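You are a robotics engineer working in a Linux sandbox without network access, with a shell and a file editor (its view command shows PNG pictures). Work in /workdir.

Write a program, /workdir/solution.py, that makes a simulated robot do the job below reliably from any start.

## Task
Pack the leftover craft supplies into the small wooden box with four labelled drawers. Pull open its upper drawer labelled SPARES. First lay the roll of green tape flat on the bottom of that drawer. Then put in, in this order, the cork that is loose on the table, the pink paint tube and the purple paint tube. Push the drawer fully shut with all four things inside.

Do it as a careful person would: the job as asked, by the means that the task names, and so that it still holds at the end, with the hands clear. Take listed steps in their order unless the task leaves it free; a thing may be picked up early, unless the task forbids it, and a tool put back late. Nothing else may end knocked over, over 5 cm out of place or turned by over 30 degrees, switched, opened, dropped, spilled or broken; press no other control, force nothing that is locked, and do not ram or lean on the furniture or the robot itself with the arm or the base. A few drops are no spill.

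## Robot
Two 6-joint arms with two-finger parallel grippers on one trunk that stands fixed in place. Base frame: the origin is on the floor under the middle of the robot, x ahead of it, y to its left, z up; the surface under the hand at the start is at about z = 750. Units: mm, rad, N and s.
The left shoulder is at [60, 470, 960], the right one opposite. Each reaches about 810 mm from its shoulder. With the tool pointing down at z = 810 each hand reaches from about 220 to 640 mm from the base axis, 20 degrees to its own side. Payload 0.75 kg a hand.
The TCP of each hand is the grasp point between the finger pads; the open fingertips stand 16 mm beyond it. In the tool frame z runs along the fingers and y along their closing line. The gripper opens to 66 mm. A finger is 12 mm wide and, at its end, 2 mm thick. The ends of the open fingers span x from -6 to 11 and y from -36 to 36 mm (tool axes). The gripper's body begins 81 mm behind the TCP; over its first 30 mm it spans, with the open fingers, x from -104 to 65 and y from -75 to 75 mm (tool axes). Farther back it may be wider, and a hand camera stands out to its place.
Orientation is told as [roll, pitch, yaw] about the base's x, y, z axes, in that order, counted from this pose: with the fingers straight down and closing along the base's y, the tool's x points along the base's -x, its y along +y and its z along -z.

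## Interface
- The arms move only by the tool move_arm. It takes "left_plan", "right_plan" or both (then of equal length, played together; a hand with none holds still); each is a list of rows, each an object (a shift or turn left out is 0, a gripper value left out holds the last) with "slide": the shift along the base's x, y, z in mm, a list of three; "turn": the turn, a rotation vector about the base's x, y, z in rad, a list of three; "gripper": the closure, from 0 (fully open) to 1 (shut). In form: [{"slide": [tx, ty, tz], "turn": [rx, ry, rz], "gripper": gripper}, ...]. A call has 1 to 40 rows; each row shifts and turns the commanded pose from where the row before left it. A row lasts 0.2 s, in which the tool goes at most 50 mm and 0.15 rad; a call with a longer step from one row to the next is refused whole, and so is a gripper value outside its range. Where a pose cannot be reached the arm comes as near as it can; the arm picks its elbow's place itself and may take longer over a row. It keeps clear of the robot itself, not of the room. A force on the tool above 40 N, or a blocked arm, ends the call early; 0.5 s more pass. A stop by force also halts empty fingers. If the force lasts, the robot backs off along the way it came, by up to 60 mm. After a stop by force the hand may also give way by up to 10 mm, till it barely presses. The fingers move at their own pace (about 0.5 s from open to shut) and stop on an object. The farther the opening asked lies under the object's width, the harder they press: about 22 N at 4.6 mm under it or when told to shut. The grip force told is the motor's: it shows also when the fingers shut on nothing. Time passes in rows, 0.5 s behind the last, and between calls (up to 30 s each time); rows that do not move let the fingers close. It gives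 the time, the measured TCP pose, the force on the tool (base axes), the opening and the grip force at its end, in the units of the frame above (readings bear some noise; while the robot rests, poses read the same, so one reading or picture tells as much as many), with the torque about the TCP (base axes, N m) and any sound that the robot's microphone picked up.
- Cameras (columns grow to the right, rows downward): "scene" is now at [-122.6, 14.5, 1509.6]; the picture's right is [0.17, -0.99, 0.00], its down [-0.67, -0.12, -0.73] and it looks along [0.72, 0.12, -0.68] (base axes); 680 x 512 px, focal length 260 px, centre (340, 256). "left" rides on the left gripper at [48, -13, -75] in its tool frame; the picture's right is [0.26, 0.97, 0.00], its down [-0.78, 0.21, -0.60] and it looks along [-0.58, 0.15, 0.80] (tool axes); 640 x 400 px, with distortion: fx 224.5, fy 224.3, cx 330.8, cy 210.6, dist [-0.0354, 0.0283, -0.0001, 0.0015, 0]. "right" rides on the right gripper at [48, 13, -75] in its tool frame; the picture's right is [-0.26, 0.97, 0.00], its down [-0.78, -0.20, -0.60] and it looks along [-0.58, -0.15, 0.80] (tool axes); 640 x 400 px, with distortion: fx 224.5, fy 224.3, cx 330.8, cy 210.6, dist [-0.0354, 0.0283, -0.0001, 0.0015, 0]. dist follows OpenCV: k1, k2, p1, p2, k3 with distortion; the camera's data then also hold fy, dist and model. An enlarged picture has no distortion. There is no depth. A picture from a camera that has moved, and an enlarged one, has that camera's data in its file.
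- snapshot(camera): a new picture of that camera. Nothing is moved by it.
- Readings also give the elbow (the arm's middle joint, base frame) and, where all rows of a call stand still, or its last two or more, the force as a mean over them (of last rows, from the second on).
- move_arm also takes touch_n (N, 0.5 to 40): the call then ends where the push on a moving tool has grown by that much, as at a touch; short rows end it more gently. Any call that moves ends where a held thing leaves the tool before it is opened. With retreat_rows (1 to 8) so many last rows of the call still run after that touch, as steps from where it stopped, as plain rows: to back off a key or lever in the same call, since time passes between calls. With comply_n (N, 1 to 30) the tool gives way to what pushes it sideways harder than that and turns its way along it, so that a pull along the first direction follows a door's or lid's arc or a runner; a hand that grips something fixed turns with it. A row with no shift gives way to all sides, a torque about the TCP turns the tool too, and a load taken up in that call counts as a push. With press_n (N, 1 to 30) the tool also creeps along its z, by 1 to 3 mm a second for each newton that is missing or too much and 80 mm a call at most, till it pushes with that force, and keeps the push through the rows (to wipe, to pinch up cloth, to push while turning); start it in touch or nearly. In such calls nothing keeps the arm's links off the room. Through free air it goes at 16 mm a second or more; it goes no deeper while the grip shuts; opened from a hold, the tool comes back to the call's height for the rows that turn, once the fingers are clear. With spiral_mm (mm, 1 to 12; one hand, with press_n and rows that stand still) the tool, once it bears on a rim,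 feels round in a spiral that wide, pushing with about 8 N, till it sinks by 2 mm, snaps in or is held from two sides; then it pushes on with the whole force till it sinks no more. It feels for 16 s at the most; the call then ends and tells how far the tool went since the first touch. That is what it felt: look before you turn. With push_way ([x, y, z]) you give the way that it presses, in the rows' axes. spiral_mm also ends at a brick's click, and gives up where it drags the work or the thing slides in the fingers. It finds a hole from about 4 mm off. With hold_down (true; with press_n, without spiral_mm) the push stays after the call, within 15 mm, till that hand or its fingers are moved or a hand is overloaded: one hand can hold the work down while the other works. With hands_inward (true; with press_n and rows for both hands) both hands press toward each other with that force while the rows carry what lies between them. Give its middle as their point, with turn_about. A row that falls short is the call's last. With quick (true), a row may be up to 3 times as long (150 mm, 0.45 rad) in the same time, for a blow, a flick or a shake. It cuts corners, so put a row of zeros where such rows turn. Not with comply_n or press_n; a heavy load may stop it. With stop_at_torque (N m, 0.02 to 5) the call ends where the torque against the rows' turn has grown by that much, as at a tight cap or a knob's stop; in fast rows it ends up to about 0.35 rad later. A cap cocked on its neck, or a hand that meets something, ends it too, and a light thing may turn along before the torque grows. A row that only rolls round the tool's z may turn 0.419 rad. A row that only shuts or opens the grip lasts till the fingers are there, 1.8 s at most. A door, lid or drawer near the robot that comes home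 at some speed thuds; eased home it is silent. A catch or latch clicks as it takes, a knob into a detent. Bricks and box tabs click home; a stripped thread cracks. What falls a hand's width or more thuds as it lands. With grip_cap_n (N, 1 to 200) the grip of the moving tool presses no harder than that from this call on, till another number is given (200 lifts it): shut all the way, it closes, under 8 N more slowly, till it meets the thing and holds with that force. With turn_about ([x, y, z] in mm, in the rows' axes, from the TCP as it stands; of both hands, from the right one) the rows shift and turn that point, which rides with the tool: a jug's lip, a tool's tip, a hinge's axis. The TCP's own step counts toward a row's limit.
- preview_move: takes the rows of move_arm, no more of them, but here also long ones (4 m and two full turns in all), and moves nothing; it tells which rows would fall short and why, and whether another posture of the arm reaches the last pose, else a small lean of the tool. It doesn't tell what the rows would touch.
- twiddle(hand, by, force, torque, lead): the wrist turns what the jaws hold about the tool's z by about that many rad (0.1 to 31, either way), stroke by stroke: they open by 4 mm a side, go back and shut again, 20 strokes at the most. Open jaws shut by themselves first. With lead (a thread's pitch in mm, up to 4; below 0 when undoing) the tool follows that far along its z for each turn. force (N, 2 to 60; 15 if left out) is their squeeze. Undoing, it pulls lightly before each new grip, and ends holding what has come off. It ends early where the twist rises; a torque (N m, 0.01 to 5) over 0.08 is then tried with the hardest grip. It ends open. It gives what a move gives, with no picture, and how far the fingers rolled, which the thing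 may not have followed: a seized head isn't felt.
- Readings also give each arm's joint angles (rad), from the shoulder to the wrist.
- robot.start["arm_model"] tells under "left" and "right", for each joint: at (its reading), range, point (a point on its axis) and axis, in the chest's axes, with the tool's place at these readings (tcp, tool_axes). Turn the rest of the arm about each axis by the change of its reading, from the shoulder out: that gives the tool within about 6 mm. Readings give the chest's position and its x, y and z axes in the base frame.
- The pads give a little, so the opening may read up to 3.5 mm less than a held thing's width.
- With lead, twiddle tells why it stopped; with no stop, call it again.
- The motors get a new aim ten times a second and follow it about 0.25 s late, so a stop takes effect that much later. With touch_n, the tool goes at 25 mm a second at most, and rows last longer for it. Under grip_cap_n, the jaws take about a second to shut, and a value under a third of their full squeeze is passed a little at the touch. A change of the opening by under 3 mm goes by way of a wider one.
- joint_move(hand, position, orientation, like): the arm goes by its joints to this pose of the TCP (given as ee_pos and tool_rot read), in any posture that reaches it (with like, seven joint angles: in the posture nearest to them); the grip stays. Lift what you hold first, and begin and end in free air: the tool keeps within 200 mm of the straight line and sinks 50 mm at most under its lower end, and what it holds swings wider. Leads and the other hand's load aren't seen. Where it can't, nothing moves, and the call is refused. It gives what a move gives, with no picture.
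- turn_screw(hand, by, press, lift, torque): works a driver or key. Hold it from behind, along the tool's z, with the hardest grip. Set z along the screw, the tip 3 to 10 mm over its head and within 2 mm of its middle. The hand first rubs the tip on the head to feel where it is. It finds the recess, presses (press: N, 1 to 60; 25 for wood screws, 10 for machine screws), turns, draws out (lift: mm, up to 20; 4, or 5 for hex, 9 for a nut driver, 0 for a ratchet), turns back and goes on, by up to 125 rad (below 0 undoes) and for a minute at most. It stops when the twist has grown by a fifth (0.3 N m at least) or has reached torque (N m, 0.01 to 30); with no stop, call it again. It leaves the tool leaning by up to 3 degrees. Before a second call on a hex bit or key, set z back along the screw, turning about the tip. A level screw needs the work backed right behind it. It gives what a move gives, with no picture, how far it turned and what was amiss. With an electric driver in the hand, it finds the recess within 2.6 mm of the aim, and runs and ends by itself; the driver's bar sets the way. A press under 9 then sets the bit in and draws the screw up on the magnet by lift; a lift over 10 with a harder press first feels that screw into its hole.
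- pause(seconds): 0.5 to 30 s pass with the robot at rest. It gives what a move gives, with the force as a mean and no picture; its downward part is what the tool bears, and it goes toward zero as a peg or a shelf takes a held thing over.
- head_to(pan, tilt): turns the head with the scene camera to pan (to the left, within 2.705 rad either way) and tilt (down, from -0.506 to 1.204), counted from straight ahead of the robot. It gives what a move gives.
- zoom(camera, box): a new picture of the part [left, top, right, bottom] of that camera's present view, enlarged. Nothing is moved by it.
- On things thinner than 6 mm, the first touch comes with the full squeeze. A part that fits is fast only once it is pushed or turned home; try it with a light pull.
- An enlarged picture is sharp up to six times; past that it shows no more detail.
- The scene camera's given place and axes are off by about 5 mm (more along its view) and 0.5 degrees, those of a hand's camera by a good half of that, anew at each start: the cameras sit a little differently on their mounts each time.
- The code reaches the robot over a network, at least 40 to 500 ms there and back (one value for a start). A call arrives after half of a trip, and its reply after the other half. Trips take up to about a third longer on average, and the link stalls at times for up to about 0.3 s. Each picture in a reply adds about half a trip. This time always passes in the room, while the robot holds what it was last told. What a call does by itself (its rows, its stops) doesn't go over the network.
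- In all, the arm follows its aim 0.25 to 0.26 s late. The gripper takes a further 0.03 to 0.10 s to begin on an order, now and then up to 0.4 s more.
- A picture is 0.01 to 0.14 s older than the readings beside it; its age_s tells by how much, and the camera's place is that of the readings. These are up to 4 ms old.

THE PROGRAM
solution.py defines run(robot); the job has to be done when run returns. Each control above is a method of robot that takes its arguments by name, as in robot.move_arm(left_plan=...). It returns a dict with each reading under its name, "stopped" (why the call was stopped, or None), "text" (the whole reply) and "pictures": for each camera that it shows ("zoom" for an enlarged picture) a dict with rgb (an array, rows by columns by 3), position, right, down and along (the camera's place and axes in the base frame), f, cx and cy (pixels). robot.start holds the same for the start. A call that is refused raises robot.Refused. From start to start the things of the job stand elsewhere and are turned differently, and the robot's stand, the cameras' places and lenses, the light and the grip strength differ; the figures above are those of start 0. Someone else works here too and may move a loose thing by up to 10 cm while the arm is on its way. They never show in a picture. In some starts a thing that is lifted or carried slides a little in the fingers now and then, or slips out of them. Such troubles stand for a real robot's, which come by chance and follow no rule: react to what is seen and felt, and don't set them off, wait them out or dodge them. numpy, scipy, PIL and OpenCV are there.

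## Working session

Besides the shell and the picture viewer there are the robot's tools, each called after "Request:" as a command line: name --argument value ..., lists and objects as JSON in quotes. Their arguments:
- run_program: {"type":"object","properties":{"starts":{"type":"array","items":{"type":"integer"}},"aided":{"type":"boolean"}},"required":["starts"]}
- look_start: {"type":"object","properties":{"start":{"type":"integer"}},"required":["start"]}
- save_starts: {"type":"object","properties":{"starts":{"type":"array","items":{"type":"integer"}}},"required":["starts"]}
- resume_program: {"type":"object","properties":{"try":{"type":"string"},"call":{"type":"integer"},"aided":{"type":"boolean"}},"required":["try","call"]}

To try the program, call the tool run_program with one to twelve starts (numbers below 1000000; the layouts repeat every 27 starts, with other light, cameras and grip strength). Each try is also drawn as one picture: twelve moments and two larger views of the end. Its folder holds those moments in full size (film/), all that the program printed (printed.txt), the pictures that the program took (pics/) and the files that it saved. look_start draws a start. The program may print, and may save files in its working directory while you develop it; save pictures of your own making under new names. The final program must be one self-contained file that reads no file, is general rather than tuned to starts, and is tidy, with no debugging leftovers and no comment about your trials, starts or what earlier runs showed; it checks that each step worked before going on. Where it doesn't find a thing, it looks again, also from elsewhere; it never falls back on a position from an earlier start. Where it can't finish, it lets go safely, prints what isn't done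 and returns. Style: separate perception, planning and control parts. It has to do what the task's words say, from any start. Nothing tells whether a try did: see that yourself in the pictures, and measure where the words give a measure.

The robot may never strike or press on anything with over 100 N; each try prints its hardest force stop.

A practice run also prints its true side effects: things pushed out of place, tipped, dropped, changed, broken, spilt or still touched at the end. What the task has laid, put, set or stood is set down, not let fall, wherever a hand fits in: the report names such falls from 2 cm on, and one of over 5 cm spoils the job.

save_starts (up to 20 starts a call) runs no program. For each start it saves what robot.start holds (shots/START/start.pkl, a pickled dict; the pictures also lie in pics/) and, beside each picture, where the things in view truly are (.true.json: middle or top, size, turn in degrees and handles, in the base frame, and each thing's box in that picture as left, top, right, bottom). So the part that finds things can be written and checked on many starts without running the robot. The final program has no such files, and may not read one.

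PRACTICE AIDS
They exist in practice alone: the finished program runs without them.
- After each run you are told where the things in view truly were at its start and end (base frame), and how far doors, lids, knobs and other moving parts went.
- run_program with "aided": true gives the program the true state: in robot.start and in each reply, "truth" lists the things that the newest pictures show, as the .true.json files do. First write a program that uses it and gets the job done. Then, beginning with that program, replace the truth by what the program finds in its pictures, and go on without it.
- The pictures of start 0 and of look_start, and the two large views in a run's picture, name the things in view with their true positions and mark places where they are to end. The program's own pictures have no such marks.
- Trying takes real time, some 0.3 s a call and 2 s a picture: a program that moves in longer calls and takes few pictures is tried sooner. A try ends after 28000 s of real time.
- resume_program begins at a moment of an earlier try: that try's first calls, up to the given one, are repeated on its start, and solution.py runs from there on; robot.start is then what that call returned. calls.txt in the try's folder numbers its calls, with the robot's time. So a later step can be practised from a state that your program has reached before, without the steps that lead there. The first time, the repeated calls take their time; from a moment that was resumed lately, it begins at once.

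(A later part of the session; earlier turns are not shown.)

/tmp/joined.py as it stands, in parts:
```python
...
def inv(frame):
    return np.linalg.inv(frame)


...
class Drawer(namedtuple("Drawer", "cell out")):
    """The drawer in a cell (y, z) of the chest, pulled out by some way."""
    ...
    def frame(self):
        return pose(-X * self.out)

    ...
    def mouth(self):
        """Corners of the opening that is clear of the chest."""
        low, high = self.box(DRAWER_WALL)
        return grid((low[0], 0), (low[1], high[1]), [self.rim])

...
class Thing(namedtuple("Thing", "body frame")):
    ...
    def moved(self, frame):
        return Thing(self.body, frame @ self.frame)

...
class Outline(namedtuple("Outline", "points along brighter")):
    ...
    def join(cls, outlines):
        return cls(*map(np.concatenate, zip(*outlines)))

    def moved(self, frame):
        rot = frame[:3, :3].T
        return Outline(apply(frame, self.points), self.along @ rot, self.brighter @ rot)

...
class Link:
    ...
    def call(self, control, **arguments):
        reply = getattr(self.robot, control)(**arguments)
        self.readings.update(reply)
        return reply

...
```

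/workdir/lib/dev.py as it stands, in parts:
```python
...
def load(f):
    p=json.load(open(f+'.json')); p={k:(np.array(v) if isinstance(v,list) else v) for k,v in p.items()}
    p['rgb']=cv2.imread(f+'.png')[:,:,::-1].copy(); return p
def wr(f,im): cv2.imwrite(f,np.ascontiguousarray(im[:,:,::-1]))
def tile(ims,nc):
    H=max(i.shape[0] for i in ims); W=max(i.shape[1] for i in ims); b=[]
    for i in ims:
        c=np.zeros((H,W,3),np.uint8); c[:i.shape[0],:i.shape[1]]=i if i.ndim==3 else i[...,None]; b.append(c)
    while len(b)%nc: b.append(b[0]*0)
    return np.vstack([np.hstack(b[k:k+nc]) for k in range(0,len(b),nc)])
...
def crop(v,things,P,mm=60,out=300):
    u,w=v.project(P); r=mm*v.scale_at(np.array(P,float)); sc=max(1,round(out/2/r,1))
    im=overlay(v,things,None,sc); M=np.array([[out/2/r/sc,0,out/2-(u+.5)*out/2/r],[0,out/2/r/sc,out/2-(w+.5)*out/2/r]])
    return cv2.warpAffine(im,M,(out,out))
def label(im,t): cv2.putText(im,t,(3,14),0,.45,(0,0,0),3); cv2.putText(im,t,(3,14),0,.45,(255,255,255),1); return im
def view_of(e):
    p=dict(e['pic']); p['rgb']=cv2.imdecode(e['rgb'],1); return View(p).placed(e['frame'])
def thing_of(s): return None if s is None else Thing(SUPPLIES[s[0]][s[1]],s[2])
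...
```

Request:
run_program --starts '[100,101,102,103,104,105,106,107,108,109,110,116]' --aided true

```text
start 100: the program ran to its end; ended at 466 s after 217 calls; force stops 0; side effects: none; picture: runs/018_start100/film.png
truly, at the start (base frame, mm): spares drawer middle [594.0, 49.0, 867.0], slid to 0.0 (shut 0.0, open 95.0); insulating tape middle [281.0, 313.0, 759.0], turned -58.0 degrees; bottle cork middle [418.0, 349.0, 766.0], turned 27.0 degrees; pink paint tube middle [484.0, -99.0, 754.0], turned -90.0 degrees; purple paint tube middle [454.0, -190.0, 755.0], turned -90.0 degrees; tubes drawer middle [594.0, 151.0, 867.0], slid to 0.0 (shut 0.0, open 95.0); pink paint tube cap middle [440.0, -99.0, 757.0], turned -90.0 degrees; purple paint tube cap middle [409.0, -190.0, 758.0], turned -90.0 degrees; mini drawer chest middle [600.0, 100.0, 835.0], turned -90.0 degrees; corks drawer middle [594.0, 151.0, 785.0], slid to 0.0 (shut 0.0, open 95.0); kitchen scale tare button middle [522.0, 321.0, 769.0], slid to -0.0 (shut 0.0, open 2.0); sticks drawer middle [594.0, 49.0, 785.0], slid to 0.0 (shut 0.0, open 95.0)
truly, at the end (base frame, mm): spares drawer middle [595.0, 49.0, 867.0], slid to 0.0 (shut 0.0, open 95.0); insulating tape middle [570.0, 45.0, 854.0], turned 21.0 degrees; bottle cork middle [566.0, 48.0, 861.0], turned 134.0 degrees; pink paint tube middle [609.0, 82.0, 848.0], turned -91.0 degrees; kitchen scale tare button middle [522.0, 321.0, 769.0], slid to -0.0 (shut 0.0, open 2.0)
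truly, parts that move: spares drawer slides from 0 (shut) to 95 (open) mm: 0 at the start, 0 to 94.3 on the way, 0 at the end; tubes drawer slides from 0 (shut) to 95 (open) mm: 0 at the start, 0 to 0 on the way, 0 at the end; corks drawer slides from 0 (shut) to 95 (open) mm: 0 at the start, 0 to 0 on the way, 0 at the end; kitchen scale tare button slides from 0 (shut) to 2 (open) mm: -0 at the start, -0 to -0 on the way, -0 at the end; sticks drawer slides from 0 (shut) to 95 (open) mm: 0 at the start, 0 to 0.1 on the way, 0.1 at the end; dial turns from 0 (shut) to 355 (open) degrees: 0 at the start, 0 to 0 on the way, 0 at the end; small-tools drawer slides from 0 (shut) to 320 (open) mm: 0 at the start, 0 to 0 on the way, 0 at the end
Done: all four things are in the drawer, and it is shut.
real 759 s, cpu 82 s

start 101: the program ran to its end; ended at 494 s after 223 calls; force stops 0; side effects: none; picture: runs/018_start101/film.png
truly, at the start (base frame, mm): spares drawer middle [594.0, -1.0, 867.0], slid to 0.0 (shut 0.0, open 95.0); insulating tape middle [256.0, 243.0, 759.0], turned -171.0 degrees; bottle cork middle [438.0, 240.0, 766.0], turned -25.0 degrees; pink paint tube middle [484.0, -149.0, 754.0], turned -90.0 degrees; purple paint tube middle [454.0, -240.0, 755.0], turned -90.0 degrees; tubes drawer middle [594.0, 101.0, 867.0], slid to 0.0 (shut 0.0, open 95.0); mini drawer chest middle [600.0, 50.0, 835.0], turned -90.0 degrees; teaspoon middle [590.0, -755.0, 757.0], turned 4.0 degrees; kitchen scale tare button middle [522.0, 271.0, 769.0], slid to -0.0 (shut 0.0, open 2.0)
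truly, at the end (base frame, mm): spares drawer middle [594.0, 0.0, 867.0], slid to 0.0 (shut 0.0, open 95.0); insulating tape middle [588.0, -2.0, 854.0], turned 72.0 degrees; bottle cork middle [593.0, -4.0, 861.0], turned -130.0 degrees; pink paint tube middle [595.0, 21.0, 867.0], turned -78.0 degrees; purple paint tube middle [609.0, 18.0, 878.0], turned -64.0 degrees; yellow sand jar lid middle [545.0, -325.0, 755.0], turned -90.0 degrees
truly, parts that move: spares drawer slides from 0 (shut) to 95 (open) mm: 0 at the start, 0 to 94.3 on the way, 0 at the end; tubes drawer slides from 0 (shut) to 95 (open) mm: 0 at the start, 0 to 0 on the way, 0 at the end; kitchen scale tare button slides from 0 (shut) to 2 (open) mm: -0 at the start, -0 to -0 on the way, -0 at the end; corks drawer slides from 0 (shut) to 95 (open) mm: 0 at the start, 0 to 0 on the way, 0 at the end; sticks drawer slides from 0 (shut) to 95 (open) mm: 0 at the start, 0 to 0 on the way, 0 at the end; dial turns from 0 (shut) to 355 (open) degrees: 0 at the start, 0 to 0 on the way, 0 at the end
looking again: the purple tube does not fit in as it is held
Done: all four things are in the drawer, and it is shut.
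real 791 s, cpu 68 s

start 102: the program ran to its end; ended at 391 s after 226 calls; force stops 0; side effects: none; picture: runs/018_start102/film.png
truly, at the start (base frame, mm): spares drawer middle [594.0, 49.0, 867.0], slid to 0.0 (shut 0.0, open 95.0); insulating tape middle [319.0, 227.0, 759.0], turned -70.0 degrees; bottle cork middle [438.0, 374.0, 766.0], turned 125.0 degrees; pink paint tube middle [484.0, -99.0, 754.0], turned -90.0 degrees; purple paint tube middle [454.0, -190.0, 755.0], turned -90.0 degrees; tubes drawer middle [594.0, 151.0, 867.0], slid to 0.0 (shut 0.0, open 95.0); purple paint tube cap middle [409.0, -190.0, 758.0], turned -90.0 degrees; pink paint tube cap middle [440.0, -99.0, 757.0], turned -90.0 degrees; mini drawer chest middle [600.0, 100.0, 835.0], turned -90.0 degrees; kitchen scale tare button middle [522.0, 320.0, 769.0], slid to -0.0 (shut 0.0, open 2.0); corks drawer middle [594.0, 151.0, 785.0], slid to 0.0 (shut 0.0, open 95.0); sticks drawer middle [594.0, 49.0, 785.0], slid to 0.0 (shut 0.0, open 95.0)
truly, at the end (base frame, mm): spares drawer middle [595.0, 47.0, 867.0], slid to 0.0 (shut 0.0, open 95.0); insulating tape middle [574.0, 44.0, 854.0], turned -160.0 degrees; bottle cork middle [576.0, 51.0, 861.0], turned -9.0 degrees; purple paint tube middle [590.0, 35.0, 869.0], turned -80.0 degrees; kitchen scale tare button middle [522.0, 320.0, 769.0], slid to -0.0 (shut 0.0, open 2.0)
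truly, parts that move: spares drawer slides from 0 (shut) to 95 (open) mm: 0 at the start, 0 to 95 on the way, 0 at the end; tubes drawer slides from 0 (shut) to 95 (open) mm: 0 at the start, 0 to 0.3 on the way, 0.2 at the end; kitchen scale tare button slides from 0 (shut) to 2 (open) mm: -0 at the start, -0 to -0 on the way, -0 at the end; corks drawer slides from 0 (shut) to 95 (open) mm: 0 at the start, 0 to 0.4 on the way, 0.4 at the end; sticks drawer slides from 0 (shut) to 95 (open) mm: 0 at the start, 0 to 0 on the way, 0 at the end; dial turns from 0 (shut) to 355 (open) degrees: 0 at the start, 0 to 0 on the way, 0 at the end; small-tools drawer slides from 0 (shut) to 320 (open) mm: 0 at the start, 0 to 0 on the way, 0 at the end
Done: all four things are in the drawer, and it is shut.
real 706 s, cpu 84 s

start 103: the program ran to its end; ended at 342 s after 197 calls; force stops 0; side effects: none; picture: runs/018_start103/film.png
truly, at the start (base frame, mm): spares drawer middle [594.0, -1.0, 867.0], slid to 0.0 (shut 0.0, open 95.0); insulating tape middle [376.0, 315.0, 759.0], turned 92.0 degrees; bottle cork middle [320.0, 121.0, 766.0], turned 86.0 degrees; pink paint tube middle [484.0, -149.0, 754.0], turned -90.0 degrees; purple paint tube middle [453.0, -240.0, 755.0], turned -90.0 degrees; tubes drawer middle [594.0, 101.0, 867.0], slid to 0.0 (shut 0.0, open 95.0); pink paint tube cap middle [440.0, -149.0, 757.0], turned -90.0 degrees; purple paint tube cap middle [409.0, -240.0, 758.0], turned -90.0 degrees; mini drawer chest middle [600.0, 50.0, 835.0], turned -90.0 degrees; corks drawer middle [594.0, 101.0, 785.0], slid to 0.0 (shut 0.0, open 95.0); kitchen scale tare button middle [522.0, 270.0, 769.0], slid to -0.0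 (shut 0.0, open 2.0)
truly, at the end (base frame, mm): spares drawer middle [594.0, -1.0, 867.0], slid to -0.0 (shut 0.0, open 95.0); insulating tape middle [589.0, 1.0, 854.0], turned -23.0 degrees; pink paint tube middle [605.0, 23.0, 867.0], turned -80.0 degrees
truly, parts that move: spares drawer slides from 0 (shut) to 95 (open) mm: 0 at the start, 0 to 94.6 on the way, -0 at the end; tubes drawer slides from 0 (shut) to 95 (open) mm: 0 at the start, 0 to 0 on the way, 0 at the end; corks drawer slides from 0 (shut) to 95 (open) mm: 0 at the start, 0 to 0 on the way, 0 at the end; kitchen scale tare button slides from 0 (shut) to 2 (open) mm: -0 at the start, -0 to -0 on the way, -0 at the end; sticks drawer slides from 0 (shut) to 95 (open) mm: 0 at the start, 0 to 0 on the way, 0 at the end; dial turns from 0 (shut) to 355 (open) degrees: 0 at the start, 0 to 0 on the way, 0 at the end
Done: all four things are in the drawer, and it is shut.
real 619 s, cpu 58 s

start 104: the program ran to its end; ended at 441 s after 242 calls; force stops 0; side effects: none; picture: runs/018_start104/film.png
truly, at the start (base frame, mm): spares drawer middle [644.0, 49.0, 867.0], slid to 0.0 (shut 0.0, open 95.0); insulating tape middle [317.0, 260.0, 759.0], turned 172.0 degrees; bottle cork middle [396.0, 234.0, 766.0], turned 126.0 degrees; pink paint tube middle [534.0, -99.0, 754.0], turned -90.0 degrees; purple paint tube middle [504.0, -190.0, 755.0], turned -90.0 degrees; pink paint tube cap middle [490.0, -99.0, 757.0], turned -90.0 degrees; purple paint tube cap middle [459.0, -190.0, 758.0], turned -90.0 degrees
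truly, at the end (base frame, mm): spares drawer middle [644.0, 49.0, 867.0], slid to -0.0 (shut 0.0, open 95.0); insulating tape middle [634.0, 50.0, 854.0], turned -126.0 degrees; bottle cork middle [638.0, 48.0, 860.0], turned -165.0 degrees; purple paint tube middle [654.0, 22.0, 869.0], turned -92.0 degrees
truly, parts that move: spares drawer slides from 0 (shut) to 95 (open) mm: 0 at the start, 0 to 94 on the way, -0 at the end; small-tools drawer slides from 0 (shut) to 320 (open) mm: 0 at the start, 0 to 0 on the way, 0 at the end; tubes drawer slides from 0 (shut) to 95 (open) mm: 0 at the start, 0 to 0 on the way, 0 at the end; kitchen scale tare button slides from 0 (shut) to 2 (open) mm: -0 at the start, -0 to -0 on the way, -0 at the end; corks drawer slides from 0 (shut) to 95 (open) mm: 0 at the start, 0 to 0 on the way, 0 at the end; sticks drawer slides from 0 (shut) to 95 (open) mm: 0 at the start, 0 to 0 on the way, 0 at the end; dial turns from 0 (shut) to 355 (open) degrees: 0 at the start, 0 to 0 on the way, 0 at the end; paper drawer slides from 0 (shut) to 320 (open) mm: 0 at the start, 0 to 0 on the way, 0 at the end
Done: all four things are in the drawer, and it is shut.
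real 771 s, cpu 102 s

start 105: the program ran to its end; ended at 360 s after 184 calls; force stops 0; side effects: none; picture: runs/018_start105/film.png
truly, at the start (base frame, mm): spares drawer middle [594.0, -1.0, 867.0], slid to 0.0 (shut 0.0, open 95.0); insulating tape middle [359.0, 290.0, 759.0], turned 39.0 degrees; bottle cork middle [466.0, 138.0, 766.0], turned -8.0 degrees; pink paint tube middle [484.0, -149.0, 754.0], turned -90.0 degrees; purple paint tube middle [453.0, -240.0, 755.0], turned -90.0 degrees; pink paint tube cap middle [440.0, -149.0, 757.0], turned -90.0 degrees; purple paint tube cap middle [409.0, -240.0, 758.0], turned -90.0 degrees; tubes drawer middle [594.0, 101.0, 867.0], slid to 0.0 (shut 0.0, open 95.0)
truly, at the end (base frame, mm): spares drawer middle [501.0, -1.0, 867.0], slid to 92.9 (shut 0.0, open 95.0); insulating tape middle [497.0, 0.0, 854.0], turned -129.0 degrees; mini spares top [502.0, -1.0, 844.0], turned -90.0 degrees; bottle cork middle [499.0, -1.0, 861.0], turned -88.0 degrees; pink paint tube middle [509.0, 36.0, 852.0], turned -96.0 degrees; purple paint tube middle [505.0, 14.0, 901.0], turned -89.0 degrees; yellow sand jar lid middle [545.0, -325.0, 755.0], turned -90.0 degrees
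truly, parts that move: spares drawer slides from 0 (shut) to 95 (open) mm: 0 at the start, 0 to 92.9 on the way, 92.9 at the end; tubes drawer slides from 0 (shut) to 95 (open) mm: 0 at the start, 0 to 0 on the way, 0 at the end; kitchen scale tare button slides from 0 (shut) to 2 (open) mm: -0 at the start, -0 to -0 on the way, -0 at the end; corks drawer slides from 0 (shut) to 95 (open) mm: 0 at the start, 0 to 0 on the way, 0 at the end; sticks drawer slides from 0 (shut) to 95 (open) mm: 0 at the start, 0 to 0 on the way, 0 at the end; dial turns from 0 (shut) to 355 (open) degrees: 0 at the start, 0 to 0 on the way, 0 at the end
Stopped, as the purple tube is out of reach. Not done: the purple tube is not in the drawer; the drawer is not shut
real 642 s, cpu 72 s

start 106: the program ran to its end; ended at 359 s after 200 calls; force stops 0; side effects: none; picture: runs/018_start106/film.png
truly, at the start (base frame, mm): spares drawer middle [594.0, -1.0, 867.0], slid to 0.0 (shut 0.0, open 95.0); insulating tape middle [374.0, 357.0, 759.0], turned -171.0 degrees; bottle cork middle [383.0, 163.0, 766.0], turned -172.0 degrees; pink paint tube middle [484.0, -149.0, 754.0], turned -90.0 degrees; purple paint tube middle [454.0, -240.0, 755.0], turned -90.0 degrees; pink paint tube cap middle [440.0, -149.0, 757.0], turned -90.0 degrees; purple paint tube cap middle [409.0, -240.0, 758.0], turned -90.0 degrees; tubes drawer middle [594.0, 101.0, 867.0], slid to 0.0 (shut 0.0, open 95.0); mini drawer chest middle [600.0, 50.0, 835.0], turned -90.0 degrees; kitchen scale tare button middle [522.0, 271.0, 769.0], slid to -0.0 (shut 0.0, open 2.0); corks drawer middle [594.0, 101.0, 785.0], slid to 0.0 (shut 0.0, open 95.0)
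truly, at the end (base frame, mm): spares drawer middle [595.0, -1.0, 867.0], slid to -0.0 (shut 0.0, open 95.0); insulating tape middle [599.0, -2.0, 854.0], turned 61.0 degrees; bottle cork middle [599.0, -3.0, 861.0], turned 169.0 degrees; pink paint tube middle [599.0, 34.0, 852.0], turned -92.0 degrees; purple paint tube middle [585.0, 14.0, 873.0], turned -82.0 degrees; yellow sand jar lid middle [545.0, -325.0, 755.0], turned -90.0 degrees
truly, parts that move: spares drawer slides from 0 (shut) to 95 (open) mm: 0 at the start, 0 to 94.1 on the way, -0 at the end; tubes drawer slides from 0 (shut) to 95 (open) mm: 0 at the start, 0 to 0.1 on the way, 0.1 at the end; kitchen scale tare button slides from 0 (shut) to 2 (open) mm: -0 at the start, -0 to -0 on the way, -0 at the end; corks drawer slides from 0 (shut) to 95 (open) mm: 0 at the start, 0 to 0 on the way, 0 at the end; sticks drawer slides from 0 (shut) to 95 (open) mm: 0 at the start, 0 to 0 on the way, 0 at the end; dial turns from 0 (shut) to 355 (open) degrees: 0 at the start, 0 to 0 on the way, 0 at the end
Done: all four things are in the drawer, and it is shut.
real 636 s, cpu 60 s

start 107: the program ran to its end; ended at 377 s after 194 calls; force stops 0; side effects: none; picture: runs/018_start107/film.png
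truly, at the start (base frame, mm): spares drawer middle [594.0, -51.0, 867.0], slid to 0.0 (shut 0.0, open 95.0); insulating tape middle [382.0, 179.0, 759.0], turned -23.0 degrees; bottle cork middle [482.0, 129.0, 766.0], turned 38.0 degrees; pink paint tube middle [484.0, -199.0, 754.0], turned -90.0 degrees; purple paint tube middle [453.0, -290.0, 755.0], turned -90.0 degrees; tubes drawer middle [594.0, 51.0, 867.0], slid to 0.0 (shut 0.0, open 95.0); pink paint tube cap middle [440.0, -199.0, 757.0], turned -90.0 degrees; purple paint tube cap middle [409.0, -290.0, 758.0], turned -90.0 degrees; mini drawer chest middle [600.0, 0.0, 835.0], turned -90.0 degrees; kitchen scale tare button middle [522.0, 220.0, 769.0], slid to -0.0 (shut 0.0, open 2.0); corks drawer middle [594.0, 51.0, 785.0], slid to 0.0 (shut 0.0, open 95.0)
truly, at the end (base frame, mm): spares drawer middle [595.0, -51.0, 867.0], slid to -0.0 (shut 0.0, open 95.0); insulating tape middle [584.0, -57.0, 854.0], turned -171.0 degrees; bottle cork middle [587.0, -54.0, 860.0], turned -42.0 degrees; pink paint tube middle [609.0, -72.0, 867.0], turned -91.0 degrees; purple paint tube middle [605.0, -20.0, 850.0], turned -94.0 degrees; yellow sand jar lid middle [545.0, -375.0, 755.0], turned -90.0 degrees; yellow sand jar middle [625.0, -435.0, 789.0], turned -98.0 degrees
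truly, parts that move: spares drawer slides from 0 (shut) to 95 (open) mm: 0 at the start, 0 to 95 on the way, -0 at the end; tubes drawer slides from 0 (shut) to 95 (open) mm: 0 at the start, 0 to 0.1 on the way, 0 at the end; kitchen scale tare button slides from 0 (shut) to 2 (open) mm: -0 at the start, -0 to -0 on the way, -0 at the end; corks drawer slides from 0 (shut) to 95 (open) mm: 0 at the start, 0 to 0 on the way, 0 at the end; sticks drawer slides from 0 (shut) to 95 (open) mm: 0 at the start, 0 to 0 on the way, 0 at the end; dial turns from 0 (shut) to 355 (open) degrees: 0 at the start, 0 to 0 on the way, 0 at the end
Done: all four things are in the drawer, and it is shut.
real 672 s, cpu 81 s

start 108: the program ran to its end; ended at 394 s after 220 calls; force stops 0; side effects: none; picture: runs/018_start108/film.png
truly, at the start (base frame, mm): spares drawer middle [594.0, 49.0, 867.0], slid to 0.0 (shut 0.0, open 95.0); insulating tape middle [312.0, 169.0, 759.0], turned 24.0 degrees; bottle cork middle [388.0, 124.0, 766.0], turned -141.0 degrees; pink paint tube middle [484.0, -99.0, 754.0], turned -90.0 degrees; purple paint tube middle [454.0, -190.0, 755.0], turned -90.0 degrees; tubes drawer middle [594.0, 151.0, 867.0], slid to 0.0 (shut 0.0, open 95.0); purple paint tube cap middle [409.0, -190.0, 758.0], turned -90.0 degrees; pink paint tube cap middle [440.0, -99.0, 757.0], turned -90.0 degrees; mini drawer chest middle [600.0, 100.0, 835.0], turned -90.0 degrees; kitchen scale tare button middle [522.0, 320.0, 769.0], slid to -0.0 (shut 0.0, open 2.0); corks drawer middle [594.0, 151.0, 785.0], slid to 0.0 (shut 0.0, open 95.0); sticks drawer middle [594.0, 49.0, 785.0], slid to 0.0 (shut 0.0, open 95.0)
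truly, at the end (base frame, mm): spares drawer middle [595.0, 48.0, 867.0], slid to 0.0 (shut 0.0, open 95.0); insulating tape middle [574.0, 45.0, 854.0], turned -27.0 degrees; bottle cork middle [572.0, 50.0, 860.0], turned -148.0 degrees; pink paint tube middle [610.0, 82.0, 848.0], turned -91.0 degrees; purple paint tube middle [609.0, 28.0, 869.0], turned -95.0 degrees; kitchen scale tare button middle [522.0, 320.0, 769.0], slid to -0.0 (shut 0.0, open 2.0)
truly, parts that move: spares drawer slides from 0 (shut) to 95 (open) mm: 0 at the start, 0 to 94.5 on the way, 0 at the end; tubes drawer slides from 0 (shut) to 95 (open) mm: 0 at the start, 0 to 0 on the way, 0 at the end; kitchen scale tare button slides from 0 (shut) to 2 (open) mm: -0 at the start, -0 to -0 on the way, -0 at the end; corks drawer slides from 0 (shut) to 95 (open) mm: 0 at the start, 0 to 0.1 on the way, 0.1 at the end; sticks drawer slides from 0 (shut) to 95 (open) mm: 0 at the start, 0 to 0 on the way, 0 at the end; dial turns from 0 (shut) to 355 (open) degrees: 0 at the start, 0 to 0 on the way, 0 at the end; small-tools drawer slides from 0 (shut) to 320 (open) mm: 0 at the start, 0 to 0 on the way, 0 at the end
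Done: all four things are in the drawer, and it is shut.
real 712 s, cpu 89 s

start 109: the program ran to its end; ended at 365 s after 199 calls; force stops 0; side effects: none; picture: runs/018_start109/film.png
truly, at the start (base frame, mm): spares drawer middle [594.0, -1.0, 867.0], slid to 0.0 (shut 0.0, open 95.0); insulating tape middle [370.0, 315.0, 759.0], turned 125.0 degrees; bottle cork middle [429.0, 239.0, 766.0], turned -152.0 degrees; pink paint tube middle [484.0, -149.0, 754.0], turned -90.0 degrees; purple paint tube middle [453.0, -240.0, 755.0], turned -90.0 degrees; tubes drawer middle [594.0, 101.0, 867.0], slid to 0.0 (shut 0.0, open 95.0); pink paint tube cap middle [440.0, -149.0, 757.0], turned -90.0 degrees; purple paint tube cap middle [409.0, -240.0, 758.0], turned -90.0 degrees; kitchen scale tare button middle [522.0, 270.0, 769.0], slid to -0.0 (shut 0.0, open 2.0); mini drawer chest middle [600.0, 50.0, 835.0], turned -90.0 degrees; corks drawer middle [594.0, 101.0, 785.0], slid to 0.0 (shut 0.0, open 95.0)
truly, at the end (base frame, mm): spares drawer middle [594.0, 0.0, 867.0], slid to 0.0 (shut 0.0, open 95.0); insulating tape middle [586.0, 4.0, 854.0], turned -132.0 degrees; bottle cork middle [588.0, 2.0, 861.0], turned -162.0 degrees; pink paint tube middle [610.0, 30.0, 867.0], turned -91.0 degrees; purple paint tube middle [610.0, -2.0, 880.0], turned -90.0 degrees; yellow sand jar lid middle [545.0, -325.0, 755.0], turned -90.0 degrees
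truly, parts that move: spares drawer slides from 0 (shut) to 95 (open) mm: 0 at the start, 0 to 94.1 on the way, 0 at the end; tubes drawer slides from 0 (shut) to 95 (open) mm: 0 at the start, 0 to 0.2 on the way, 0.2 at the end; kitchen scale tare button slides from 0 (shut) to 2 (open) mm: -0 at the start, -0 to -0 on the way, -0 at the end; corks drawer slides from 0 (shut) to 95 (open) mm: 0 at the start, 0 to 0 on the way, 0 at the end; sticks drawer slides from 0 (shut) to 95 (open) mm: 0 at the start, 0 to 0 on the way, 0 at the end; dial turns from 0 (shut) to 355 (open) degrees: 0 at the start, 0 to 0 on the way, 0 at the end
Done: all four things are in the drawer, and it is shut.
real 634 s, cpu 57 s

start 110: the program ran to its end; ended at 1003 s after 568 calls; force stops 0; side effects: none; picture: runs/018_start110/film.png
truly, at the start (base frame, mm): spares drawer middle [644.0, -1.0, 867.0], slid to 0.0 (shut 0.0, open 95.0); insulating tape middle [417.0, 363.0, 759.0], turned 22.0 degrees; bottle cork middle [496.0, 244.0, 766.0], turned -123.0 degrees; pink paint tube middle [534.0, -149.0, 754.0], turned -90.0 degrees; purple paint tube middle [503.0, -240.0, 755.0], turned -90.0 degrees; pink paint tube cap middle [490.0, -149.0, 757.0], turned -90.0 degrees; purple paint tube cap middle [459.0, -240.0, 758.0], turned -90.0 degrees; tubes drawer middle [644.0, 101.0, 867.0], slid to 0.0 (shut 0.0, open 95.0)
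truly, at the end (base frame, mm): spares drawer middle [644.0, -1.0, 867.0], slid to -0.0 (shut 0.0, open 95.0); insulating tape middle [634.0, -8.0, 854.0], turned 7.0 degrees; bottle cork middle [636.0, 0.0, 861.0], turned 118.0 degrees; purple paint tube middle [653.0, 31.0, 857.0], turned 86.0 degrees
truly, parts that move: spares drawer slides from 0 (shut) to 95 (open) mm: 0 at the start, 0 to 93.7 on the way, -0 at the end; tubes drawer slides from 0 (shut) to 95 (open) mm: 0 at the start, 0 to 0 on the way, 0 at the end; kitchen scale tare button slides from 0 (shut) to 2 (open) mm: -0 at the start, -0 to -0 on the way, -0 at the end; small-tools drawer slides from 0 (shut) to 320 (open) mm: 0 at the start, 0 to 0 on the way, 0 at the end; corks drawer slides from 0 (shut) to 95 (open) mm: 0 at the start, 0 to 0 on the way, 0 at the end; sticks drawer slides from 0 (shut) to 95 (open) mm: 0 at the start, 0 to 0 on the way, 0 at the end; dial turns from 0 (shut) to 355 (open) degrees: 0 at the start, 0 to 0 on the way, 0 at the end; paper drawer slides from 0 (shut) to 320 (open) mm: 0 at the start, 0 to 0 on the way, 0 at the end
looking again: the pink tube is no longer where it was
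looking again: the pink tube is no longer where it was
looking again: the purple tube is no longer where it was
looking again: the purple tube is no longer where it was
looking again: the purple tube is no longer where it was
looking again: the purple tube is no longer where it was
looking again: the purple tube is no longer where it was
looking again: the purple tube is no longer where it was
looking again: the purple tube is no longer where it was
looking again: the purple tube is no longer where it was
looking again: the purple tube is no longer where it was
looking again: the purple tube is no longer where it was
looking again: the purple tube is no longer where it was
looking again: the purple tube is no longer where it was
looking again: the purple tube is no longer where it was
looking again: the purple tube is no longer where it was
looking again: the purple tube is no longer where it was
looking again: the purple tube is no longer where it was
looking again: the purple tube is no longer where it was
looking again: the purple tube is no longer where it was
looking again: the purple tube is no longer where it was
looking again: the purple tube is no longer where it was
looking again: the purple tube is no longer where it was
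looking again: the purple tube is no longer where it was
looking again: the purple tube is no longer where it was
Done: all four things are in the drawer, and it is shut.
real 1471 s, cpu 225 s

start 116: the program ran to its end; ended at 428 s after 196 calls; force stops 0; side effects: none; picture: runs/018_start116/film.png
truly, at the start (base frame, mm): spares drawer middle [544.0, -1.0, 867.0], slid to 0.0 (shut 0.0, open 95.0); insulating tape middle [326.0, 160.0, 759.0], turned 12.0 degrees; bottle cork middle [414.0, 161.0, 766.0], turned 160.0 degrees; pink paint tube middle [434.0, -149.0, 754.0], turned -90.0 degrees; purple paint tube middle [403.0, -240.0, 755.0], turned -90.0 degrees; tubes drawer middle [544.0, 101.0, 867.0], slid to 0.0 (shut 0.0, open 95.0); pink paint tube cap middle [390.0, -149.0, 757.0], turned -90.0 degrees; purple paint tube cap middle [359.0, -240.0, 758.0], turned -90.0 degrees; mini drawer chest middle [550.0, 50.0, 835.0], turned -90.0 degrees; corks drawer middle [544.0, 101.0, 785.0], slid to 0.0 (shut 0.0, open 95.0); kitchen scale tare button middle [472.0, 270.0, 769.0], slid to -0.0 (shut 0.0, open 2.0); sticks drawer middle [544.0, -1.0, 785.0], slid to 0.0 (shut 0.0, open 95.0)
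truly, at the end (base frame, mm): spares drawer middle [545.0, 0.0, 867.0], slid to 0.0 (shut 0.0, open 95.0); insulating tape middle [554.0, -1.0, 854.0], turned -29.0 degrees; purple paint tube middle [543.0, 7.0, 880.0], turned -59.0 degrees; yellow sand jar middle [575.0, -385.0, 789.0], turned -98.0 degrees; yellow sand jar lid middle [495.0, -325.0, 755.0], turned -90.0 degrees; kitchen scale tare button middle [472.0, 270.0, 769.0], slid to -0.0 (shut 0.0, open 2.0); plate middle [604.0, -593.0, 761.0], turned -90.0 degrees
truly, parts that move: spares drawer slides from 0 (shut) to 95 (open) mm: 0 at the start, 0 to 94.8 on the way, 0 at the end; tubes drawer slides from 0 (shut) to 95 (open) mm: 0 at the start, 0 to 0.2 on the way, 0 at the end; corks drawer slides from 0 (shut) to 95 (open) mm: 0 at the start, 0 to 0.1 on the way, 0 at the end; kitchen scale tare button slides from 0 (shut) to 2 (open) mm: -0 at the start, -0 to -0 on the way, -0 at the end; sticks drawer slides from 0 (shut) to 95 (open) mm: 0 at the start, 0 to 0 on the way, 0 at the end; dial turns from 0 (shut) to 355 (open) degrees: 0 at the start, 0 to 0 on the way, 0 at the end
Done: all four things are in the drawer, and it is shut.
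real 709 s, cpu 65 s
```

```bash
cd /workdir; grep -E "PLAN|PLACE|INDRAWER|SLID|STICKS|RETREAT|TEXT" runs/018_start105/trace.txt | cut -c1-170; grep -E "stow|let_go|in_hand" runs/018_start105/trace.txt | tail -12 | cut -c1-170; echo; grep -E "PLAN|PLACE|INDRAWER|SLID|STICKS|RETREAT|TEXT" runs/018_start101/trace.txt | cut -c1-170; echo; grep -E "look_at|search (p|t)" runs/018_start110/trace.txt | cut -c1-150 | sed -n 8,40p; grep -E "SLID|TEXT" runs/018*/trace.txt | cut -c1-170
```

```text
37 PLAN tape ('left', '9.4', '', 'lean 13')
53 PLAN tape ('left', '9.2', '', 'lean 12')
65 PLACE tape cost 9.0 clear 5.9 fall 12.5 at [-35.5 -47.5 116. ] ypr [-177.6    2.    22.3] way [-0.3 -0.   1. ]
81 INDRAWER tape ('0.64 0.78', array([-35.2, -51.8, 107.4]), 'top 119', 'tilt 5')
84 PLAN cork ('left', '5.5', '', 'lean 27')
96 PLACE cork cost 3.1 clear 5.9 fall 4.8 at [-33.6 -52.4 114.8] ypr [-81.3   3.2   6.2] way [-0.2  0.3  1. ]
111 INDRAWER cork ('0.72 1.00', array([-28.4, -57.7, 118.3]), 'top 137', 'tilt 29')
114 PLAN pink tube ('right', '7.1', '', 'lean 34')
126 PLACE pink tube cost 4.5 clear 6.5 fall 7.0 at [-23.2 -31.1 125. ] ypr [ 6.7 19.8 19.8] way [-0.5 -0.3  1. ]
143 INDRAWER pink tube ('0.52 0.61', array([-33.3, -15.6, 111.5]), 'top 129', 'tilt 95')
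146 PLAN purple tube ('right', '9.2', '', 'lean 34')
158 PLACE purple tube cost 5.2 clear 6.7 fall 8.8 at [-24.8 -31.2 127.7] ypr [ 3.  19.2 23.7] way [-0.5 -0.4  1. ]
160 SLID [-7.4  2.   1.2  2.8 21.8  2.3]
161 PLACE purple tube cost 10.9 clear 6.2 fall 10.2 at [-18.1 -34.2 129.1] ypr [ 6.7 23.5  5.9] way [-0.6 -0.2  1. ]
176 INDRAWER purple tube ('0.60 0.77', array([-34.7, -36.7, 158.8]), 'top 193', 'tilt 48')
176 STICKS OUT
184 INDRAWER purple tube ('0.56 0.78', array([-23.6, -37.8, 146.8]), 'top 177', 'tilt 42')
184 STICKS OUT
184 PLAN purple tube None
161   fit_camera track_chest<stow ('0.94', array([-0., -0., -0.]))
163   fit look_in_hand<carry_to purple tube moved [ 1.6 -1.3 -1.9] [ 2.4 -0.3  2.1] 0.61 0.46
163   fit look_in_hand<carry_to purple tube moved [-5.3  0.4 -7.4] [ 2.9 -3.   0.9] 0.56 0.55
164   fit_camera track_chest<stow ('0.88', array([-0.1,  0. , -0. ]))
165 stow<pack r 4 [-90.4 -52.5 216.2] err [-0.8  0.7 -0.7] 0.3 F [-9.6, -14.2, -0.7] w 14.8 el 1.12 
166 stow<pack r 5 [-74.5 -48.  190.2] err [-1.3 -0.5  0. ] 0.2 F [-13.2, -18.4, -0.5] w 14.7 el 1.09 
167 stow<pack r 5 [-58.5 -43.6 164.2] err [-3.6  2.4  1.8] 0.4 F [-15.4, -19.0, 1.4] w 14.8 el 1.04 
168 stow<pack r 5 [-49.9 -41.2 150.2] err [-2.2  2.  -0.1] 0.3 F [-17.0, -19.1, 0.3] w 14.8 el 1.01 
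169 let_go<stow opening 23.2 -> 22.6 tcp [-51.9 -39.5 149.7]
170 stow<pack r 6 [-62.2 -44.6 170.2] err [ 1.9 -2.4 -3.1] 0.5 F [11.6, 15.4, -3.2] w 22.6 el 1.05 
171 stow<pack r 9 [-102.1  -55.7  235.2] err [ 2.1 -0.5 -0.4] 0.4 F [13.1, 20.8, 0.7] w 22.6 el 1.12 
172 look_in_drawer<stow opening 66.0 -> 66.3 tcp [-101.1  -57.   234.4]

37 PLAN tape ('left', '9.4', '', 'lean 13')
53 PLAN tape ('left', '9.4', '', 'lean 14')
64 PLACE tape cost 8.2 clear 5.8 fall 11.7 at [-35.  -47.5 115.2] ypr [-178.8    2.4   20.5] way [-0.3  0.   1. ]
80 INDRAWER tape ('0.71 0.79', array([-35.3, -53. , 106.2]), 'top 117', 'tilt 3')
83 PLAN cork ('left', '3.8', '', 'lean 22')
95 PLACE cork cost 3.1 clear 5.7 fall 4.5 at [-33.3 -54.6 114.5] ypr [96.4  0.7 -7.9] way [-0.2  0.2  1. ]
112 INDRAWER cork ('0.81 0.90', array([-32.5, -53.3, 111.9]), 'top 128', 'tilt 1')
115 PLAN pink tube ('right', '6.0', '', 'lean 36')
127 PLACE pink tube cost 4.3 clear 6.8 fall 8.6 at [-33.5 -31.6 126.6] ypr [ 7.  19.9 17.5] way [-0.3 -0.3  1. ]
142 INDRAWER pink tube ('0.71 0.75', array([-33. , -30. , 118.3]), 'top 125', 'tilt 10')
145 PLAN purple tube ('right', '12.2', '', 'lean 37')
158 PLACE purple tube cost 10.6 clear 6.6 fall 14.3 at [-23.7 -39.8 133.1] ypr [ 7.7 13.2  7.1] way [-0.8 -0.2  1. ]
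161 PLACE purple tube cost 97.3 clear -2.2 fall 16.9 at [ 37.4 -42.9 135.8] ypr [25.4  1.5 -0. ] way [-0.2 -0.1  1. ]
161 RETREAT the purple tube does not fit in as it is held
172 PLAN purple tube ('right', '12.4', '', 'lean 35')
184 PLACE purple tube cost 10.9 clear 6.7 fall 14.5 at [-23.6 -40.  133.4] ypr [ 7.9 13.2  9.9] way [-0.8 -0.2  1. ]
200 INDRAWER purple tube ('0.72 0.92', array([-18.4, -32.7, 132.5]), 'top 142', 'tilt 111')

53   search tape None
53   search purple tube None
53   search purple tube (array([ -78.6, -292. ,    5.9]), 0, '0.73 1.00')
53   search pink tube None
53   search pink tube (array([ -49.6, -200.4,    5. ]), 0, '0.73 1.00')
56   fit look_at<take tape moved [-1.8 -3.1  0. ] [0. 0. 0.] 0.75 0.96
61   fit look_at<take tape moved [-0.   0.2  0. ] [0. 0. 0.] 0.76 0.83
85   search purple tube None
85   search purple tube (array([ -78.6, -292. ,    5.9]), 0, '0.73 1.00')
85   search pink tube None
85   search pink tube (array([ -49.6, -200.4,    5. ]), 0, '0.73 1.00')
88   fit look_at<take cork moved [0.  0.5 0. ] [0.  0.  5.3] 0.76 1.00
93   fit look_at<take cork moved [0.1 1.3 0. ] [0.  0.  7.7] 0.74 1.00
117   search purple tube None
117   search purple tube (array([ -78.8, -292. ,    5.9]), 0, '0.73 1.00')
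117   search pink tube None
117   search pink tube (array([ -49.9, -200.5,    5. ]), 0, '0.73 1.00')
120   fit look_at<take pink tube moved [-1.9  0.   0. ] [ 0.   0.  -0.4] 0.48 1.00
125   fit look_at<take pink tube moved [ 0.8 -0.   0. ] [0.  0.  0.2] 0.40 1.00
132   search purple tube None
132   search purple tube (array([ -78.7, -292. ,    5.9]), 0, '0.73 1.00')
132   search pink tube None
132   search pink tube (array([ -49.7, -200.4,    5. ]), 0, '0.73 1.00')
135   fit look_at<take pink tube moved [-1.6 -0.2  0. ] [ 0.   0.  -0.5] 0.47 1.00
140   fit look_at<take pink tube moved [0.4 0.2 0. ] [0.  0.  0.1] 0.37 1.00
147   search purple tube None
147   search purple tube (array([ -78.5, -292. ,    5.9]), 0, '0.73 1.00')
147   search pink tube None
147   search pink tube (array([ -49.6, -200.5,    5. ]), 0, '0.73 1.00')
150   fit look_at<take pink tube moved [-2.3  0.1  0. ] [ 0.   0.  -0.6] 0.50 1.00
155   fit look_at<take pink tube moved [1.3 0.1 0. ] [0.  0.  0.1] 0.46 1.00
178   search purple tube None
178   search purple tube (array([ -78.8, -292. ,    5.9]), 0, '0.73 1.00')
runs/018_start100/trace.txt:213 TEXT heard: thud
runs/018_start102/trace.txt:185 SLID [-9.2 -1.6  0.1 -2.3 29.  -1.8]
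runs/018_start104/trace.txt:238 TEXT heard: thud
runs/018_start105/trace.txt:160 SLID [-7.4  2.   1.2  2.8 21.8  2.3]
runs/018_start109/trace.txt:195 TEXT heard: thud
```

```bash
cd /workdir && cat > lib/show.py <<'E'
exec(open('/workdir/lib/dev.py').read())
# usage: show.py run:call[,call...] ... ; crops around the fitted thing or the drawer
ims=[]
for a in sys.argv[1:]:
    d,ns=a.split(':'); L=pickle.load(open(f'/workdir/runs/{d}/log.pkl','rb'))
    for n in ns.split(','):
        for e in L:
            if e['n']!=int(n): continue
            v=view_of(e); ths=[]; P=Drawer(*e['drawer']).mouth.mean(axis=0)-Z*30
            for f in e['fits']:
                if f[1] is None: continue
                t=thing_of(f[1])
                if 'in_hand' in e['tag']: t=t.moved(v.frame@inv(f[4]))
                ths.append(t); P=t.middle
            ims.append(label(crop(v,ths,P,80,320),f"{d[-3:]} {n} {e['tag'][:14]} "+' '.join('%.2f'%f[2] for f in e['fits'] if f[2])))
wr('/workdir/view/show.png',tile(ims,4))
E
grep -E "look_at" runs/018_start110/trace.txt | cut -c1-120 | sed -n 11,16p; python lib/show.py 018_start110:120,125,140,186 018_start105:160,163,174,176 018_start102:185,188 018_start101:160; for s in 100 104 109; do grep -B3 -A2 TEXT runs/018_start$s/trace.txt | cut -c1-150; done
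```

```text
181   fit look_at<take purple tube moved [-3.2  0.6  0. ] [ 0.   0.  -0.1] 0.49 1.00
186   fit look_at<take purple tube moved [ 1.3 -0.3  0. ] [ 0.   0.  -0.2] 0.40 1.00
196   fit look_at<take purple tube moved [-3.   0.1  0. ] [ 0.   0.  -0.4] 0.45 1.00
200   fit look_at<take purple tube moved [1.5 0.2 0. ] [0.  0.  0.4] 0.38 1.00
210   fit look_at<take purple tube moved [-3.3 -0.   0. ] [ 0.   0.  -0.6] 0.46 1.00
215   fit look_at<take purple tube moved [1.2 0.3 0. ] [0.  0.  0.3] 0.38 1.00
210   fit_camera chest_in_place<slide_drawer ('0.98', array([-0.2,  0.6,  0.5]))
211 slide_drawer<shut_drawer l 4 [-28.  -50.1 123.6] err [-0.5 -0.2  0. ] 0.5 F [-12.6, 14.4, 4.2] w 17.1 el 1.33 
212   fit_camera chest_in_place<slide_drawer ('0.92', array([-0.3,  0.3,  0.4]))
213 TEXT heard: thud
213 slide_drawer<shut_drawer l 8 [-20.  -50.1 123.6] err [-1.2 -1.  -0. ] 0.1 F [-15.6, 19.7, 4.7] w 17.1 el 1.29 
214 slide_drawer<shut_drawer opening 38 -> 38.1 tcp [-18.4 -48.8 122.5]
235   fit_camera chest_in_place<slide_drawer ('1.00', array([0.1, 0.5, 0.6]))
236 slide_drawer<shut_drawer l 4 [-26.6 -50.2 123.8] err [-0.2 -0.5  0.1] 0.3 F [-14.6, 15.5, 4.5] w 16.8 el 1.10 
237   fit_camera chest_in_place<slide_drawer ('0.96', array([0. , 0.4, 0.7]))
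238 TEXT heard: thud
238 slide_drawer<shut_drawer l 7 [-18.6 -50.2 123.8] err [-1.8 -1.   0.1] 0.1 F [-19.0, 18.9, 4.7] w 16.8 el 1.06 
239 slide_drawer<shut_drawer opening 38 -> 38.1 tcp [-18.2 -47.8 122.6]
192   fit_camera chest_in_place<slide_drawer ('0.96', array([-0.5,  0.3,  0.5]))
193 slide_drawer<shut_drawer r 3 [-27.5 -50.4 125.1] err [-1.  -0.1  0.6] 0.0 F [-13.2, -19.3, 3.9] w 17.0 el 1.11 
194   fit_camera chest_in_place<slide_drawer ('0.94', array([-0.9,  0.6,  0.9]))
195 TEXT heard: thud
195 slide_drawer<shut_drawer r 8 [-19.5 -50.4 125.1] err [-1.4  0.9  0.5] 0.2 F [-17.8, -24.3, 5.6] w 17.0 el 1.08 
196 slide_drawer<shut_drawer opening 38 -> 38.0 tcp [-19.4 -50.5 124. ]
```

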